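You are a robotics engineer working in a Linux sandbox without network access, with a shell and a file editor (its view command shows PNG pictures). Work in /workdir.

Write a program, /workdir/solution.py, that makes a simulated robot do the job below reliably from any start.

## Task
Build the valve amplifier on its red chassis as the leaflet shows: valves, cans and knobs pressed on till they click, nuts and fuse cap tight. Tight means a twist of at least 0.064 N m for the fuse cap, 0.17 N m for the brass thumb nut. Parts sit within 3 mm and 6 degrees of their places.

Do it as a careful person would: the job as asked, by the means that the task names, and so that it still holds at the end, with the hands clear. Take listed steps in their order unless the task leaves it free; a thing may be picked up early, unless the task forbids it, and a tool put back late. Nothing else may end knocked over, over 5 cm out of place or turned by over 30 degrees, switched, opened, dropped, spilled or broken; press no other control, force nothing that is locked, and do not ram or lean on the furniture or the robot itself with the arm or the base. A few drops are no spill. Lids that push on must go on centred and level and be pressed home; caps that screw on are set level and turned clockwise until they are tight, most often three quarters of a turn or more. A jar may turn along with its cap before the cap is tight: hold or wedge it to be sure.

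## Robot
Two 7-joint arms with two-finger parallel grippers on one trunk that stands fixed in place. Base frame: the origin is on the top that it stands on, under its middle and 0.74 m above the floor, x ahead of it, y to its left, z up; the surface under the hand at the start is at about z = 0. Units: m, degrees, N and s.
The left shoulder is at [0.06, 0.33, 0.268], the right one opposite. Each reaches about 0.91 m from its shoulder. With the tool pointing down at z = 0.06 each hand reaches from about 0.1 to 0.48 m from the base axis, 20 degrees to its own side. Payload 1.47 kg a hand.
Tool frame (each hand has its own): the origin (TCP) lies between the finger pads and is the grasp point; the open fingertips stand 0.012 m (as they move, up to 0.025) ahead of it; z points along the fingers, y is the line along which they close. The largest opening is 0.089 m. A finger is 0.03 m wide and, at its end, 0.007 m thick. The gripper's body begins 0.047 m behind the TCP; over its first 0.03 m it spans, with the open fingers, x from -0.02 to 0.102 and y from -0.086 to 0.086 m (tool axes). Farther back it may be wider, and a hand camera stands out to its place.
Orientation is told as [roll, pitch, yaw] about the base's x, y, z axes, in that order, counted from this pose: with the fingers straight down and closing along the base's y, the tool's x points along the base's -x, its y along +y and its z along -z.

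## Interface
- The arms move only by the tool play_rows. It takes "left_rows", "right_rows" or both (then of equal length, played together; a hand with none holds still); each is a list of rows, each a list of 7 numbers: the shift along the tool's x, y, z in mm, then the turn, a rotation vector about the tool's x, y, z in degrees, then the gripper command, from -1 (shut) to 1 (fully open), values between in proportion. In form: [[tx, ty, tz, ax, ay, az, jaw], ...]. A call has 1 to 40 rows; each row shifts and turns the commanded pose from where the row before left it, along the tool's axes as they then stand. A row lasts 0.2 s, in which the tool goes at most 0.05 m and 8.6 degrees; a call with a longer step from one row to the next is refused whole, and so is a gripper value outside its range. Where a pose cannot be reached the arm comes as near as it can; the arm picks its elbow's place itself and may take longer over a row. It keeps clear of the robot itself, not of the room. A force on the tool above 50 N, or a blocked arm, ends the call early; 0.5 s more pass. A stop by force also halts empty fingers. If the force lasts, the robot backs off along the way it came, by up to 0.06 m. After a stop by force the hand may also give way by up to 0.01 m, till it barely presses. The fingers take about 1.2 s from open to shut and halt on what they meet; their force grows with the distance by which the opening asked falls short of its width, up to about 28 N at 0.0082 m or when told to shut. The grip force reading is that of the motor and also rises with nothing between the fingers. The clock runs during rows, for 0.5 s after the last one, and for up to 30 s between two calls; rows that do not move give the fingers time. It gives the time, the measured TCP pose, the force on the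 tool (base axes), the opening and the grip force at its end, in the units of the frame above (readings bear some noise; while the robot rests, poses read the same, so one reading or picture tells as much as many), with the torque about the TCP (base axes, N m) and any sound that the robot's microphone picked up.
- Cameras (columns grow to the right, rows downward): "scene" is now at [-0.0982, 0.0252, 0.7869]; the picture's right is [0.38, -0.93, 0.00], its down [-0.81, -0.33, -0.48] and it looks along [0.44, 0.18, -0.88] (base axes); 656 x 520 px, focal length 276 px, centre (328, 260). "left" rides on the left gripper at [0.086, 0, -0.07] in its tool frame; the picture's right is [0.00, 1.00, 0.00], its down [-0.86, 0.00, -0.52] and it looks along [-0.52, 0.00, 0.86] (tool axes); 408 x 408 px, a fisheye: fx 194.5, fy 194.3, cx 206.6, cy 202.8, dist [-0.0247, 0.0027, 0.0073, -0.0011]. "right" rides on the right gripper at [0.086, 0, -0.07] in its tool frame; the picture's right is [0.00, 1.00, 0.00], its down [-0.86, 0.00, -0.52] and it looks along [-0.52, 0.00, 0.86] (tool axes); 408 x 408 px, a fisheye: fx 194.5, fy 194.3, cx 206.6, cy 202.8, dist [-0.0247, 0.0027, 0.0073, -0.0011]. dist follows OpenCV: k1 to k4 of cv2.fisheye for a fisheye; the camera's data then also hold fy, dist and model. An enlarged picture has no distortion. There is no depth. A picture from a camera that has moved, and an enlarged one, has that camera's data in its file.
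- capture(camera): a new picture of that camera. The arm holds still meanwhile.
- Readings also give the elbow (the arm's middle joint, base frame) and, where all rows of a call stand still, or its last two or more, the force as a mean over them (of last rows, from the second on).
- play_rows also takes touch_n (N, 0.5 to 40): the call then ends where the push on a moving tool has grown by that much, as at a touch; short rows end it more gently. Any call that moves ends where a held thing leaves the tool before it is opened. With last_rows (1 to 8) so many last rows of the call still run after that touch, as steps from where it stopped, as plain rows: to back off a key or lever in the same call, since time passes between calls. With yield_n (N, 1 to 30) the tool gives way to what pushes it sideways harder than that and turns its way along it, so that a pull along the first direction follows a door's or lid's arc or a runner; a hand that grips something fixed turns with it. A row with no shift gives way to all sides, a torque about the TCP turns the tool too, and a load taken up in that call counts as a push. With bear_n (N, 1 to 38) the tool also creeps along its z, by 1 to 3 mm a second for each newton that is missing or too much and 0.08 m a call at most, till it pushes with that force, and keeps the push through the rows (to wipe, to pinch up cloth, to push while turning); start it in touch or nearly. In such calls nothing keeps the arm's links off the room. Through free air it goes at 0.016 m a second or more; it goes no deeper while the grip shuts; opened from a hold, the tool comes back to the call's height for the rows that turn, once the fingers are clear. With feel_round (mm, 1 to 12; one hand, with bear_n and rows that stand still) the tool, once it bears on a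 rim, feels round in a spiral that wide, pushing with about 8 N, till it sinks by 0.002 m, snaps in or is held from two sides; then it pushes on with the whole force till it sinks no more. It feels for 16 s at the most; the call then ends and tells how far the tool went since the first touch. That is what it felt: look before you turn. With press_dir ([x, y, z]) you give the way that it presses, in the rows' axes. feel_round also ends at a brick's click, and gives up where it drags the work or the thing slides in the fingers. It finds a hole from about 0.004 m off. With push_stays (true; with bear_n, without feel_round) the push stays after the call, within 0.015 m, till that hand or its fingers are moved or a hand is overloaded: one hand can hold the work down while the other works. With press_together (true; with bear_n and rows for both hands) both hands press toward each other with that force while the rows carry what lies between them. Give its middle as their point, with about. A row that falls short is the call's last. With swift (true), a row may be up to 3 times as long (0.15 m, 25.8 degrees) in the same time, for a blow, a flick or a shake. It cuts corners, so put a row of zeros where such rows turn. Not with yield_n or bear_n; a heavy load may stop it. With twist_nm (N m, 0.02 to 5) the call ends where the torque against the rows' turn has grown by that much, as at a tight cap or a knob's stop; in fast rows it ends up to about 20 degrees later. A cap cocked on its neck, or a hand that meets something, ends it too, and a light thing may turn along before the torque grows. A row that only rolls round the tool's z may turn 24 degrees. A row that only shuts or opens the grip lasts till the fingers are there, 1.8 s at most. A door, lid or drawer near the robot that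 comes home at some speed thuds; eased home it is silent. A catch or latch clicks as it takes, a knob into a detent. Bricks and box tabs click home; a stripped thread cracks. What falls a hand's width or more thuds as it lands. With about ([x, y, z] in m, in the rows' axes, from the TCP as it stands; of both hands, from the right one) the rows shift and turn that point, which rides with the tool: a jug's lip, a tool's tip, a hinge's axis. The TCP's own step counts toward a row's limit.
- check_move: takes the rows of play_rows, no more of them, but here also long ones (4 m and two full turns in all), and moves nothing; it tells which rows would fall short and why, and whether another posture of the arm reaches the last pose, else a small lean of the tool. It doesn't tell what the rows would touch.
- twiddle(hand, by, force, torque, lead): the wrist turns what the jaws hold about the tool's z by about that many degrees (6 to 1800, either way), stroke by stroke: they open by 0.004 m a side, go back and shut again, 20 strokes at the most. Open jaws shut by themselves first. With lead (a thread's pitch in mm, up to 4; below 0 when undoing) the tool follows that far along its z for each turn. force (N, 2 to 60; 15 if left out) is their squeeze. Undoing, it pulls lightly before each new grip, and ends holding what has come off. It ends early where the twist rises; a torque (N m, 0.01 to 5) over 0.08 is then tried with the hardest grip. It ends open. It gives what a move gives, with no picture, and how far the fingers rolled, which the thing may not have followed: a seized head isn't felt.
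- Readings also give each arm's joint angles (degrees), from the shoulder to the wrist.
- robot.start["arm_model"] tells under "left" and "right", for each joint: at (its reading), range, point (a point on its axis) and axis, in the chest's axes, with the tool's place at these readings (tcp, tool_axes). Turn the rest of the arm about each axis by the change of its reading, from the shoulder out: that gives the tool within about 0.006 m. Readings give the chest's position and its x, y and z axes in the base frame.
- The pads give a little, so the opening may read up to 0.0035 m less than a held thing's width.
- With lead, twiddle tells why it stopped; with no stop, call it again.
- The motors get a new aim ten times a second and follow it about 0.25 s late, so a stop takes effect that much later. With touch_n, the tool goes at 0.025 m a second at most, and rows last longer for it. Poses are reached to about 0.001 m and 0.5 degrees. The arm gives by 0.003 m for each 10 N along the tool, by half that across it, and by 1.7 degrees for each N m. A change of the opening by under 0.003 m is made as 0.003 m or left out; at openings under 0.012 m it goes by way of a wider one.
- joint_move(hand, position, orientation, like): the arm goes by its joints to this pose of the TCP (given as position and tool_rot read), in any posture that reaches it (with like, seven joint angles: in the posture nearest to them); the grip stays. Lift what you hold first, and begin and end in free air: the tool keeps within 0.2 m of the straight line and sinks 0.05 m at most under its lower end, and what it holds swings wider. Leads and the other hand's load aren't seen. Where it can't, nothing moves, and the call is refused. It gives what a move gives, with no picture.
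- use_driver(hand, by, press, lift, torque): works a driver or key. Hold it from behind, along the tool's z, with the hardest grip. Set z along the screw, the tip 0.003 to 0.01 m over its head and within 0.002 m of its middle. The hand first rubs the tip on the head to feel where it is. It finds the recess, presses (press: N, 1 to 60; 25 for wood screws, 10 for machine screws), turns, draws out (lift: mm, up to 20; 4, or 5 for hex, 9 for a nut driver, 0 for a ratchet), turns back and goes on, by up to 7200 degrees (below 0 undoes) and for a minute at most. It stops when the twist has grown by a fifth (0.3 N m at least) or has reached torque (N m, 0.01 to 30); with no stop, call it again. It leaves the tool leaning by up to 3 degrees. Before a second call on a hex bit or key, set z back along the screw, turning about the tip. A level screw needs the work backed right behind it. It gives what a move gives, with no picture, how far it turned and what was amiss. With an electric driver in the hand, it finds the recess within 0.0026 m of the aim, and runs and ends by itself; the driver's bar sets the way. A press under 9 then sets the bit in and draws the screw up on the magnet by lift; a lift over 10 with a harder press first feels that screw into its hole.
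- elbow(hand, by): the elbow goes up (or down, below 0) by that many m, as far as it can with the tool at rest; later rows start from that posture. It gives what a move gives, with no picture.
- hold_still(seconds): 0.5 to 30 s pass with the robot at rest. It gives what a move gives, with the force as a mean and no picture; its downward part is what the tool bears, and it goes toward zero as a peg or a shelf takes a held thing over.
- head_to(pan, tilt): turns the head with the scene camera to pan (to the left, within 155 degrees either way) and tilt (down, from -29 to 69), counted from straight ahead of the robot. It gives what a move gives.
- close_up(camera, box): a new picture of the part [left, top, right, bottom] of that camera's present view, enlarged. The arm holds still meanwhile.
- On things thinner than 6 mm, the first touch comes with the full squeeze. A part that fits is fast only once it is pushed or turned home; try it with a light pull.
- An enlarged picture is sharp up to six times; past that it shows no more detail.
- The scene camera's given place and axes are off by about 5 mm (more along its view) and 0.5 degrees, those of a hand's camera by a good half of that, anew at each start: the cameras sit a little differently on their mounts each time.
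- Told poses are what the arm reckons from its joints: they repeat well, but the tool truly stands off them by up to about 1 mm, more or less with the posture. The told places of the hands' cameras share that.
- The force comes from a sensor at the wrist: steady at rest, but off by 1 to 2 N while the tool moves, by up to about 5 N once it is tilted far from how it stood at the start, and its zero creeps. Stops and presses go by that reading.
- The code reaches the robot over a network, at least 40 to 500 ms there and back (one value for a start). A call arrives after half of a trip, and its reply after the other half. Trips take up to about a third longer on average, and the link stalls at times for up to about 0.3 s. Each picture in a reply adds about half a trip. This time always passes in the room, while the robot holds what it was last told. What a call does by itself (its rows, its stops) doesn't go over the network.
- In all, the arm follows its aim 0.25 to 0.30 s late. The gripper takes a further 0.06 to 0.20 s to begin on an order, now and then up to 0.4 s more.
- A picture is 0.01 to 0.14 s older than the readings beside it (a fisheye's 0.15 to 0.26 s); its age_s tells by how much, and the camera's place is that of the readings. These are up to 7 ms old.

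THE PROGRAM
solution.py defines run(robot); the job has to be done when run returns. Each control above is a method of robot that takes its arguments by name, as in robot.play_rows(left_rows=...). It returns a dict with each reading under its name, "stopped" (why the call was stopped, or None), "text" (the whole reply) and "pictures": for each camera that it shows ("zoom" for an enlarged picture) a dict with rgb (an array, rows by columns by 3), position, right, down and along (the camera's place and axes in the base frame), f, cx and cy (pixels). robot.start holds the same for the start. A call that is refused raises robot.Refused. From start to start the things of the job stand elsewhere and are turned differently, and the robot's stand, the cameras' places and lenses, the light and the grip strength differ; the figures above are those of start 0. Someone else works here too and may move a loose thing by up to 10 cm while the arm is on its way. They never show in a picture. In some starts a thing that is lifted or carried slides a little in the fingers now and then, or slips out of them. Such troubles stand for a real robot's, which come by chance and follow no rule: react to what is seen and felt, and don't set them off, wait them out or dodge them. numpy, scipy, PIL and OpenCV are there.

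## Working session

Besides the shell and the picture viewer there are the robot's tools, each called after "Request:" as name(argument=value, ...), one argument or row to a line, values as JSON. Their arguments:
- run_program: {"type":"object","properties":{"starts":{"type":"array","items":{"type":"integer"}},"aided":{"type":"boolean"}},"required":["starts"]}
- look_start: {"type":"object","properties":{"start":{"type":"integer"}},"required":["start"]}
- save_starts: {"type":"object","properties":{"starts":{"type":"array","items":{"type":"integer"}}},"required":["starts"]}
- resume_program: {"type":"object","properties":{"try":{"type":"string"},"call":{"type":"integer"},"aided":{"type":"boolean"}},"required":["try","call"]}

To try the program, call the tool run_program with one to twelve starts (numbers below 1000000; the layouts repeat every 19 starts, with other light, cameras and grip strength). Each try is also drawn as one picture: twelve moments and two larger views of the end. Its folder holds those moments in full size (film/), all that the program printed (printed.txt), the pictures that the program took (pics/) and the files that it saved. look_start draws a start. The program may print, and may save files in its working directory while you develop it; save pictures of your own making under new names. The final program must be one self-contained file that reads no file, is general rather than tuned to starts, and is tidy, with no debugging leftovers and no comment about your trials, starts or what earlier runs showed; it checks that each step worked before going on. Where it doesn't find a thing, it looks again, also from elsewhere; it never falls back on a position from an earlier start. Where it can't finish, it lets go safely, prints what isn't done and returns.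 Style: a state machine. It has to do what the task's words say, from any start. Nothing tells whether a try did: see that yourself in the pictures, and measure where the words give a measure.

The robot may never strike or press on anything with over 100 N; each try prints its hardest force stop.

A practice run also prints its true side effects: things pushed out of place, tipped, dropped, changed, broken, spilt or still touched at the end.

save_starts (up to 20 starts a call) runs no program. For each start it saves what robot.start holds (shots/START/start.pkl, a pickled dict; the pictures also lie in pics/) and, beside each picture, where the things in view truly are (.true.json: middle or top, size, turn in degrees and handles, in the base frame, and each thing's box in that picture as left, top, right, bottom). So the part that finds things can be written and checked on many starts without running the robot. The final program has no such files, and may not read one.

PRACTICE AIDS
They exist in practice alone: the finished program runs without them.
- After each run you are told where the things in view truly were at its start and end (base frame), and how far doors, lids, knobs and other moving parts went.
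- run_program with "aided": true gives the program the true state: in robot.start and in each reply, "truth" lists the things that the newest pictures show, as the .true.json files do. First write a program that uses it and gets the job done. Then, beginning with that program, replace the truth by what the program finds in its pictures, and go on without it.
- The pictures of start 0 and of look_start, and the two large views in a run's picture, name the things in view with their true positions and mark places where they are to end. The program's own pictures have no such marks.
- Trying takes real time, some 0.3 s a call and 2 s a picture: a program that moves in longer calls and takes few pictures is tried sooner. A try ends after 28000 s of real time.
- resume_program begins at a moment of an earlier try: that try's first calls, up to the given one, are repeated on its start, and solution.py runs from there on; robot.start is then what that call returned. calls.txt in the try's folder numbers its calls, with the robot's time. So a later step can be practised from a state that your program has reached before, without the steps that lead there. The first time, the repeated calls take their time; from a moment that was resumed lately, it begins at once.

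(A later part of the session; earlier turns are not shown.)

```bash
cd /workdir; wc -l dev/src/*.py; ls dev; ls runs | tail -30
```

```text
  124 dev/src/00_head.py
  258 dev/src/10_robot.py
  125 dev/src/20_chassis.py
  204 dev/src/30_parts.py
  231 dev/src/35_vision.py
  122 dev/src/40_bench.py
  170 dev/src/50_motion.py
  126 dev/src/55_eyes.py
  246 dev/src/60_plan.py
 1606 total
a1.py
a2.py
base.py
bench100.pkl
bench101.pkl
bench102.pkl
bench103.pkl
bench104.pkl
bench105.pkl
bench106.pkl
bench107.pkl
bench108.pkl
bench109.pkl
bench110.pkl
bench111.pkl
bench112.pkl
bench113.pkl
bench114.pkl
bench115.pkl
bench116.pkl
bench117.pkl
bench118.pkl
both.sh
c1.py
c2.py
c3.py
cal.pkl
e1.py
e2.py
e3.py
e4.py
e5.py
e6.py
e7.py
f1.py
f2.py
f3.py
f4.py
g2.py
geo1.py
gp.py
k0.py
k1.py
kin.py
lib.py
log.sh
mont.py
p1.py
pic.py
s1.py
s2.py
src
t1.py
t2.py
t_survey.py
tsum.sh
v1.py
v2.py
v3.py
v4.py
w1.py
w2.py
w3.py
w4.py
w5.py
w6.py
wrap.py
x.py
011_start43
011_start5
011_start62
012_start24
012_start43
012_start5
012_start62
013_start5
014_start100
014_start101
015_start100
015_start101
015_start102
015_start103
016_start101
016_start104
016_start105
016_start106
016_start107
016_start108
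016_start109
016_start110
017_start111
017_start112
017_start113
017_start114
017_start115
017_start116
017_start117
017_start118
```

```bash
cd /workdir/dev/src; cat 00_head.py 10_robot.py 20_chassis.py
```

```text
"""Builds the valve amplifier in the order of its leaflet.

The hand cameras find the chassis and the loose parts. Each part is picked up, passed to the other
hand if it does not stand upright, felt into its place and pressed or screwed home.
Lengths are in metres, except in the tables marked mm; angles are in degrees.
"""
import itertools
from dataclasses import dataclass, field, replace
from functools import cache, cached_property

import cv2
import numpy as np
from scipy.optimize import least_squares
from scipy.spatial import cKDTree
from scipy.spatial.transform import Rotation

MM = 1e-3
UP = np.array([0.0, 0.0, 1.0])
OTHER = {"left": "right", "right": "left"}


class Setback(Exception):
    """A step did not work out, and the state machine has to recover."""


# ---------------------------------------------------------------------------------------------- geometry

def unit(v):
    v = np.asarray(v, float)
    return v / np.maximum(np.linalg.norm(v, axis=-1, keepdims=True), 1e-12)


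def rotation(vector):
    return Rotation.from_rotvec(vector, degrees=True).as_matrix()


def rotation_vector(R):
    return Rotation.from_matrix(R).as_rotvec(degrees=True)


def heading(angle):
    angle = np.radians(angle)
    return np.stack([np.cos(angle), np.sin(angle), np.zeros_like(angle)], -1)


def bearing(v):
    return np.degrees(np.arctan2(v[..., 1], v[..., 0]))


def wrap(angle):
    return (angle + 180) % 360 - 180


def angle_between(a, b):
    return np.degrees(np.arccos(np.clip(np.sum(a * b, -1), -1, 1)))


def frame(z, x=None):
    """Axes with the given z, and with x as near as can be to the given one (by default a level one)."""
    z = unit(z)
    x = np.cross(UP, z) + [1e-6, 0, 0] if x is None else np.asarray(x, float)
    x = unit(x - np.sum(x * z, -1, keepdims=True) * z)
    return np.stack(np.broadcast_arrays(x, np.cross(z, x), z), -1)


def grid(*axes):
    """All combinations of the given values, one column for each."""
    return [a.ravel() for a in np.meshgrid(*axes, indexing="ij")]


@dataclass
class Solid:
    """A box, or a cylinder along its own z."""
    centre: np.ndarray
    axes: np.ndarray
    half: np.ndarray
    round: bool = False

    def distance(self, points):
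        over = np.abs((points - self.centre) @ self.axes)
        if self.round:
            over = np.stack([np.hypot(over[..., 0], over[..., 1]), over[..., 2]], -1) - self.half[1:]
        else:
            over = over - self.half
        return np.linalg.norm(np.maximum(over, 0), axis=-1) + np.minimum(over.max(-1), 0)

    def surface(self, step):
        """Points on its skin, about a step apart."""
        x, y, z = (np.linspace(-h, h, int(2 * h / step) + 2) for h in self.half)
        if self.round:
            angle, z = grid(np.linspace(0, 360, max(8, int(6.3 * self.half[0] / step)), endpoint=False), z)
            local = self.half[0] * heading(angle) + z[:, None] * UP
        else:
            local = np.stack(grid(x, y, z), 1)
            local = local[np.isclose(np.abs(local), self.half).any(1)]
        return local @ self.axes.T + self.centre


def box(centre, size, yaw=0.0):
    return Solid(np.array(centre, float), rotation(yaw * UP), np.array(size) / 2)


def rod(start, end, radius):
    start, end = np.array(start, float), np.array(end, float)
    half = np.array([radius, radius, np.linalg.norm(end - start) / 2])
    return Solid((start + end) / 2, frame(end - start), half, True)


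def gaps(points, solids, limit):
    """For each row of points its least distance from the solids, up to the limit."""
    least = np.full(len(points), limit)
    low, high = points.min(1), points.max(1)
    for solid in solids:
        reach = np.abs(solid.axes) @ solid.half + limit
        rows = np.flatnonzero(((low < solid.centre + reach) & (high > solid.centre - reach)).all(1))
        if len(rows):
            some = points[rows]
            row, column = np.nonzero(some[..., 2] < solid.centre[2] + reach[2])
            some = some[row, column]
            near = (np.abs(some - solid.centre) < reach).all(1)
            np.minimum.at(least, rows[row[near]], solid.distance(some[near]))
    return least


# ---------------------------------------------------------------------------------------------- the robot

FULL_OPENING = 0.0887
PAD_WIDTH, PAD_LENGTH = 0.030, 0.037
PARK = {"left": (45, 0.40, 0.28), "right": (-20, 0.36, 0.28)}   # bearing and distance from the shoulder, height


def tip_depth(opening):
    """How far the fingertips stand ahead of the TCP; the fingers swing on 55 mm links."""
    return np.sqrt(0.055 ** 2 - (opening / 2 - 0.009) ** 2) - 0.0299


def pointing_down(camera_bearing):
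    return frame(-UP, heading(camera_bearing))


def finger_points(opening):
    """The skin of both fingers and their links, in tool axes."""
    inner, tip = opening / 2 / MM, tip_depth(opening) / MM
    pieces = [box([0, inner + 3.5, tip - 18.5], [30, 7, 37]).surface(5),
              box([0, inner + 10, tip - 25], [15, 6, 32]).surface(7),
              box([0, inner + 11, tip - 52], [30, 14, 30]).surface(10)]
    elbow = min(inner + 52, 86)
    for a, b in (((inner + 15, tip - 40), (elbow, tip - 66)), ((elbow, tip - 68), (50, tip - 92))):
        pieces += [np.linspace([x, *a], [x, *b], 10) for x in (-8, 0, 8)]
    finger = np.vstack(pieces) * MM
    return np.vstack([finger, finger * [1, -1, 1]])


def body_points():
    """The skin of the gripper's body, its camera and the wrist, in tool axes."""
    pieces = []
    for z in np.arange(-46, -151, -8):
        share = (-46 - z) / 104
        ring = heading(np.arange(0, 360, 10.0))
        ring = np.sign(ring) * np.abs(ring) ** (0.6 + 0.3 * share)
        pieces.append(ring * [26 + 11 * share, 51 - 7 * share ** 3, 0] + z * UP)
    pieces += [pieces[0] * [scale, scale, 1] for scale in (0.35, 0.7)]
    pieces += [rod([0, 0, -160], [0, 0, -285], 40).surface(16),
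               box([-45, 0, -101], [26, 36, 38]).surface(9),
               Solid(np.array([89.0, 0, -82]), rotation([0, -31, 0]), np.array([14.0, 14, 12])).surface(8),
               rod([33, 0, -120], [80, 0, -90], 6).surface(9)]
    return np.vstack(pieces) * MM


BODY_POINTS = body_points()


@cache
def hand_points(opening):
    return np.vstack([finger_points(opening), BODY_POINTS])


def placed(points, p, R):
    """Points given in tool axes, as they stand at each of the poses."""
    return (points @ np.swapaxes(R, -1, -2) + p[..., None, :]).astype(np.float32)


class Arm:
    """Kinematics of one arm, from the robot's own description of it."""

    def __init__(self, model, chest, chest_axes):
        chest_axes = np.array(chest_axes)
        self.at = np.array(model["at"])
        self.low, self.high = np.array(model["range"]).T
        self.points = np.array(model["point"]) @ chest_axes + chest
        self.axes = unit(np.array(model["axis"]) @ chest_axes)
        self.tcp = np.array(model["tcp"]) @ chest_axes + chest
        tool = np.array(model["tool_axes"]) @ chest_axes
        self.tool = frame(tool[2], tool[0])
        self.shoulder = self.points[1]
        self.foot = self.shoulder * [1, 1, 0]

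    def forward(self, q):
        """For rows of joint angles: the tool's position and axes, and each joint's point and axis."""
        turn, shift = np.tile(np.eye(3), (len(q), 1, 1)), np.zeros((len(q), 3))
        points, axes = [], []
        for j in range(7):
            points.append(turn @ self.points[j] + shift)
            axes.append(turn @ self.axes[j])
            turn = turn @ rotation(self.axes[j] * (q[:, j, None] - self.at[j]))
            shift = points[-1] - turn @ self.points[j]
        return turn @ self.tcp + shift, turn @ self.tool, np.stack(points, 1), np.stack(axes, 1)

    def solve(self, p, R):
        """For rows of poses: the elbow-up joint angles, and their ease (degrees left to the nearest limit)."""
        wrist = p - 0.27 * R[:, :, 2] - self.shoulder
        span = np.linalg.norm(wrist, axis=1)
        q = np.zeros((len(p), 7))
        q[:, 0] = np.sign(self.axes[0, 2]) * bearing(wrist)
        q[:, 1] = np.interp(span, [0.2, 0.45, 0.68], [-45, 0, 50])
        q[:, 3] = np.interp(span, [0.2, 0.45, 0.68], [160, 110, 35])
        q[:, 5] = 180 - q[:, 3] - q[:, 1]
        roll = np.einsum("ni,nij->nj", R[:, :, 0], self.forward(q)[1])
        q[:, 6] = bearing(roll) * np.sign(self.axes[6] @ self.tool[:, 2])
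        free = [0, 1, 3, 4, 5, 6]
        for _ in range(16):
            at, turn, points, axes = self.forward(q)
            miss = np.c_[p - at, 0.2 * np.radians(rotation_vector(R @ np.swapaxes(turn, 1, 2)))]
            J = np.concatenate([np.cross(axes, at[:, None] - points), 0.2 * axes], 2)[:, free]
            step = np.degrees(np.linalg.solve(J @ np.swapaxes(J, 1, 2) + 1e-4 * np.eye(6), J @ miss[..., None]))
            q[:, free] += step[..., 0] / np.maximum(1, np.abs(step).max(1) / 25)
        q[:, 6] = wrap(q[:, 6])
        low = np.maximum(self.low, [-110, -100, -90, 25, -140, 5, -160])
        high = np.minimum(self.high, [110, 100, 90, 180, 140, 170, 160])
        ease = np.minimum(q - low, high - q).min(1)
        return q, np.where(np.linalg.norm(miss, axis=1) < 0.0005, ease, -180)

    def column(self):
        return rod(self.foot, self.shoulder + 0.06 * UP, 0.072)

    def links(self, q):
        """The moving links at these joint angles, with the berth that the controller gives them."""
        tcp, _, points, axes = (a[0] for a in self.forward(np.array([q])))
        housing = rod(self.shoulder, self.shoulder + 0.135 * np.sign(self.axes[0, 2]) * axes[1], 0.066)
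        return [housing] + [rod(a, b, 0.07) for a, b in itertools.pairwise([*points[[1, 3, 4, 6]], tcp])]


class Rig:
    """The robot's controls, told in poses of the base frame. All moves start from the measured pose."""

    def __init__(self, robot):
        self.robot = robot
        self.reading = start = robot.start
        self.arms = {hand: Arm(start["arm_model"][hand], start["chest position"], start["chest axes"])
                     for hand in OTHER}
        self.jaws = {hand: self.opening(hand) for hand in OTHER}
        self.cameras = {hand: Camera(start["pictures"][hand], *self.pose(hand)) for hand in OTHER}

    def pose(self, hand):
        turn = Rotation.from_euler("xyz", self.reading[hand + "_tool_rot"], degrees=True).as_matrix()
        return np.array(self.reading[hand + "_position"]), turn * [-1, 1, -1]

    def opening(self, hand):
        return self.reading[hand + "_grip_width"]

    def force(self, hand):
        return np.array(self.reading[hand + "_ft_force"])

    def torque(self, hand):
        return np.array(self.reading[hand + "_wrist_torque"])

    def joints(self, hand):
        return np.array(self.reading[hand + "_joint angles"])

    def told(self, words):
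        return words in self.reading["text"]

    def call(self, name, **arguments):
        try:
            reply = getattr(self.robot, name)(**arguments)
        except self.robot.Refused as refusal:
            raise Setback(f"{name} was refused: {refusal}") from refusal
        if "left_position" in reply:
            self.reading = reply
        return reply

    def row(self, hand, shift=(0, 0, 0), turn=(0, 0, 0)):
        jaw = np.clip(2 * self.jaws[hand] / FULL_OPENING - 1, -1, 1)
        return [float(v) for v in (*np.divide(shift, MM), *turn, jaw)]

    def rows(self, hand, poses):
        return [self.row(hand, (p1 - p0) @ R0, rotation_vector(R0.T @ R1))
                for (p0, R0), (p1, R1) in itertools.pairwise([self.pose(hand), *poses])]

    def play(self, rows, **options):
        """Plays each hand's rows together; tells why they were stopped, if they were."""
        count = max(map(len, rows.values()))
        rows = {hand: some + [self.row(hand)] * (count - len(some)) for hand, some in rows.items()}
        for first in range(0, count, 40):
            self.call("play_rows", **{hand + "_rows": some[first:first + 40] for hand, some in rows.items()}, **options)
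            if self.reading["stopped"]:
                break
        return self.reading["stopped"]

    def follow(self, paths, **options):
        return self.play({hand: self.rows(hand, poses) for hand, poses in paths.items()}, **options)

    def reaches(self, paths):
        """Asks the controller whether the hands can go through these poses without meeting the robot."""
        count = max(map(len, paths.values()))
        keep = np.unique(np.linspace(count - 1, 0, min(count, 40)).round().astype(int))
        rows = {hand + "_rows": self.rows(hand, [poses[min(i, len(poses) - 1)] for i in keep])
                for hand, poses in paths.items()}
        return "fall short" not in self.call("check_move", **rows)["text"]

    def move(self, hand, p, R=None, step=0.03, **options):
        """Goes in a straight line; tells why it was stopped, if it was."""
        start = self.pose(hand)
        return self.follow({hand: line(start, (p, start[1] if R is None else R), step, 8)}, **options)

    def shift(self, hand, by, **options):
        return self.move(hand, self.pose(hand)[0] + by, **options)

    def grip(self, hand, opening):
        self.jaws[hand] = opening
        self.play({hand: [self.row(hand)]})
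        return self.opening(hand)

    def photograph(self, hand, points):
        """An enlarged picture that takes in the points."""
        camera = self.cameras[hand]
        return self.call("close_up", camera=hand, box=camera.box_round(points, *self.pose(hand)))["pictures"]["zoom"]


def line(start, end, step, turn):
    """Poses from one to another in steps of at most the given length and angle."""
    (p0, R0), (p1, R1) = start, end
    vector = rotation_vector(R1 @ R0.T)
    count = int(max(np.linalg.norm(p1 - p0) / step, np.linalg.norm(vector) / turn)) + 1
    return [(p0 + (p1 - p0) * k / count, rotation(vector * k / count) @ R0) for k in range(1, count + 1)]


class Camera:
    """A hand camera: its fisheye lens, its told place on the tool, the error found in that place,
    and the tones in which it sees the bench top."""

    def __init__(self, picture, p, R):
        self.lens = np.array([[picture["f"], 0, picture["cx"]], [0, picture["fy"], picture["cy"]], [0, 0, 1]])
        self.distortion = np.array(picture["dist"], float)
        self.size = picture["rgb"].shape[0]
        self.place = (picture["position"] - p) @ R
        self.axes = R.T @ picture_axes(picture)
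        self.error = np.zeros(6)
        self.wood = np.array([5.05, 0.43, 0.0])

    def box_round(self, points, p, R):
        rays = ((points - p) @ R - self.place) @ self.axes
        rays[:, 2] = np.maximum(rays[:, 2], 0.01)
        pixels = cv2.fisheye.projectPoints(rays[None], np.zeros(3), np.zeros(3), self.lens, self.distortion)[0][0]
        pixels = np.clip(pixels, 0, self.size)
        half = max(np.ptp(pixels, axis=0).max(), self.size / 6) / 2
        middle = np.clip((pixels.min(0) + pixels.max(0)) / 2, half, self.size - half)
        return [float(v) for v in np.clip([*(middle - half), *(middle + half)], 0, self.size)]


def picture_axes(picture):
    return frame(picture["along"], picture["right"])


def true_place(picture, error):
    axes = picture_axes(picture)
    return picture["position"] + axes @ error[:3], axes @ rotation(error[3:])


def project(picture, error, points):
    eye, axes = true_place(picture, error)
    rays = (points - eye) @ axes
    return picture["f"] * rays[..., :2] / np.maximum(rays[..., 2:], 1e-3) + [picture["cx"] - 0.5, picture["cy"] - 0.5]


def on_level(picture, error, pixel, z):
    """Where the ray through a pixel meets the given height."""
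    eye, axes = true_place(picture, error)
    ray = axes @ np.r_[(pixel - [picture["cx"] - 0.5, picture["cy"] - 0.5]) / picture["f"], 1]
    return eye + ray * (z - eye[2]) / ray[2]


# ---------------------------------------------------------------------------------------------- the chassis

# mm, in the chassis's own axes: x along the row of sockets, y toward the transformers, z up from the bench
DECK = 45
DIALS = [(-100, -57), (-45, -57), (10, -57)]
POSTS = [(-118, -5), (118, -5)]
CHASSIS_SOLIDS = [("box", 0, 0, 0, DECK, 270, 170), ("box", -87, 55, DECK, 99, 72, 46), ("box", 87, 55, DECK, 99, 72, 46),
                  *[("rod", x, y, DECK, 135, 6) for x, y in POSTS], *[("rod", x, y, 135, 153, 3) for x, y in POSTS],
                  *[("rod", x, y, DECK, 60, 3) for x, y in DIALS], ("rod", 90, -58, DECK, 58, 7),
                  ("rod", 0, 55, DECK, 56, 16), ("rod", 25, -5, DECK, 56, 17), ("rod", 78, -5, DECK, 56, 17),
                  ("rod", -80, -5, DECK, 56, 12), ("rod", -35, -5, DECK, 56, 12)]


@dataclass
class Chassis:
    x: float
    y: float
    yaw: float

    def at(self, local):
        """Base-frame places of points given in the chassis's mm."""
        return np.asarray(local, float) * MM @ rotation(self.yaw * UP).T + [self.x, self.y, 0]

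    def solids(self):
        return [box(self.at([x, y, (low + high) / 2]), np.array([*size, high - low]) * MM, self.yaw) if shape == "box"
                else rod(self.at([x, y, low]), self.at([x, y, high]), size[0] * MM)
                for shape, x, y, low, high, *size in CHASSIS_SOLIDS]

    def updated(self, seen):
        """The pose after a new sighting: halfway to it if it differs no more than sightings do."""
        posts = [(*post, DECK) for post in POSTS]
        if np.linalg.norm(seen.at(posts) - self.at(posts), axis=1).max() > 0.002:
            return seen
        return Chassis((self.x + seen.x) / 2, (self.y + seen.y) / 2, (self.yaw + seen.yaw) / 2)

    def dial_strip(self):
        return self.at([[x, y, DECK] for x in (-135, 45) for y in (-92, -22)])


def lattice(xs, ys, z):
    return np.stack(np.broadcast_arrays(xs[:, None], ys[None, :], z), -1).astype(float)


def resample(picture, error, points):
    """The picture's colours at a lattice of points, and how many pixels inside its frame each of them lies."""
    pixels = project(picture, error, points).astype(np.float32)
    inside = np.minimum(pixels, picture["rgb"].shape[0] - 1 - pixels).min(-1)
    colours = cv2.remap(picture["rgb"].astype(np.float32), pixels, None, cv2.INTER_CUBIC, borderMode=cv2.BORDER_REPLICATE)
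    return np.maximum(colours, 0), inside


def blurred(image, sigma):
    return cv2.GaussianBlur(image.astype(np.float32), (0, 0), sigma)


def disc(radius):
    return cv2.getStructuringElement(cv2.MORPH_ELLIPSE, (2 * radius + 1, 2 * radius + 1))


def dial_pattern(step):
    """A filter for the eleven ticks that are printed round each knob's shaft."""
    span = np.arange(-72, 73) * step
    points = lattice(span, span, 0)[..., None, :]
    along, across = heading(90 + 28.0 * np.arange(-5, 6)), heading(28.0 * np.arange(-5, 6))
    ticks = np.exp(-((np.sum(points * along, -1) - 14.4) / 1.4) ** 4 - (np.sum(points * across, -1) / 0.5) ** 2).sum(-1)
    band = np.abs(np.linalg.norm(points[..., 0, :], axis=-1) - 14.4) < 2.6
    return ((ticks / ticks.sum() - band / band.sum())).astype(np.float32)


DIAL_STEP = 0.25
DIAL_PATTERN = dial_pattern(DIAL_STEP)


def find_dials(picture, error, chassis, turns=(0,)):
    """The dials that show within 2 cm of where they are expected: {number: pixel}."""
    xs, ys = np.arange(-140, 50, DIAL_STEP), np.arange(-97, -17, DIAL_STEP)
    rows = [round((x - xs[0]) / DIAL_STEP) for x, _ in DIALS]
    best, found = 0, {}
    for turn in turns:
        points = replace(chassis, yaw=chassis.yaw + turn).at(lattice(xs, ys, DECK))
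        colours, inside = resample(picture, error, points)
        light = np.log(blurred(colours[..., 1], 0.8) + 8)
        lines = np.tanh(cv2.morphologyEx(light, cv2.MORPH_TOPHAT, disc(4)) / 0.3) * (inside > 0)
        match = cv2.filter2D(lines.astype(np.float32), -1, DIAL_PATTERN, borderType=cv2.BORDER_CONSTANT)
        windows = [match[row - 90:row + 91] for row in rows]
        joint = sum(cv2.dilate(window, disc(4)) for window in windows)
        if joint.max() <= best:
            continue
        best, found = joint.max(), {}
        i, j = np.clip(np.unravel_index(joint.argmax(), joint.shape), 12, np.array(joint.shape) - 13)
        for number, window in enumerate(windows):
            near = window[i - 10:i + 11, j - 10:j + 11]
            if near.max() > 0.15:
                weight = np.maximum(near - 0.7 * near.max(), 0)[..., None]
                row = rows[number] - 90 + i
                centre = (points[row - 10:row + 11, j - 10:j + 11] * weight).sum((0, 1)) / weight.sum()
                found[number] = project(picture, error, centre)
    return found


def fit_chassis(chassis, sightings, cameras, calibrate):
    """The chassis pose that explains the sightings (hand, picture, dials), and the worst miss in metres.
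    With calibrate, the errors in the hand cameras' places are solved for along with it."""
    hands = sorted({hand for hand, _, _ in sightings}) if calibrate else []
    spread = np.array([0.003, 0.003, 0.005, 0.25, 0.25, 0.2])

    def errors_of(values):
        return {hand: camera.error for hand, camera in cameras.items()} | dict(zip(hands, values[3:].reshape(-1, 6) * spread))

    def misses(values):
        errors, guess = errors_of(values), Chassis(*values[:3])
        return [np.array([on_level(picture, errors[hand], pixel, DECK * MM) - guess.at([*DIALS[number], DECK])
                          for number, pixel in dials.items()])[:, :2] for hand, picture, dials in sightings if dials]

    def residuals(values):
        """The arm's own error shifts a whole picture, so that the shape in it counts for more than its place."""
        weighted = [np.r_[miss.mean(0) / 0.0005, (miss - miss.mean(0)).ravel() / 0.00015] for miss in misses(values)]
        return np.concatenate([*weighted, values[3:], [(values[2] - chassis.yaw) / 5]])

    values = least_squares(residuals, np.r_[chassis.x, chassis.y, chassis.yaw, np.zeros(6 * len(hands))], x_scale="jac").x
    for hand, error in errors_of(values).items():
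        cameras[hand].error = error
    return Chassis(*values[:3]), np.abs(np.vstack(misses(values))).max()
```

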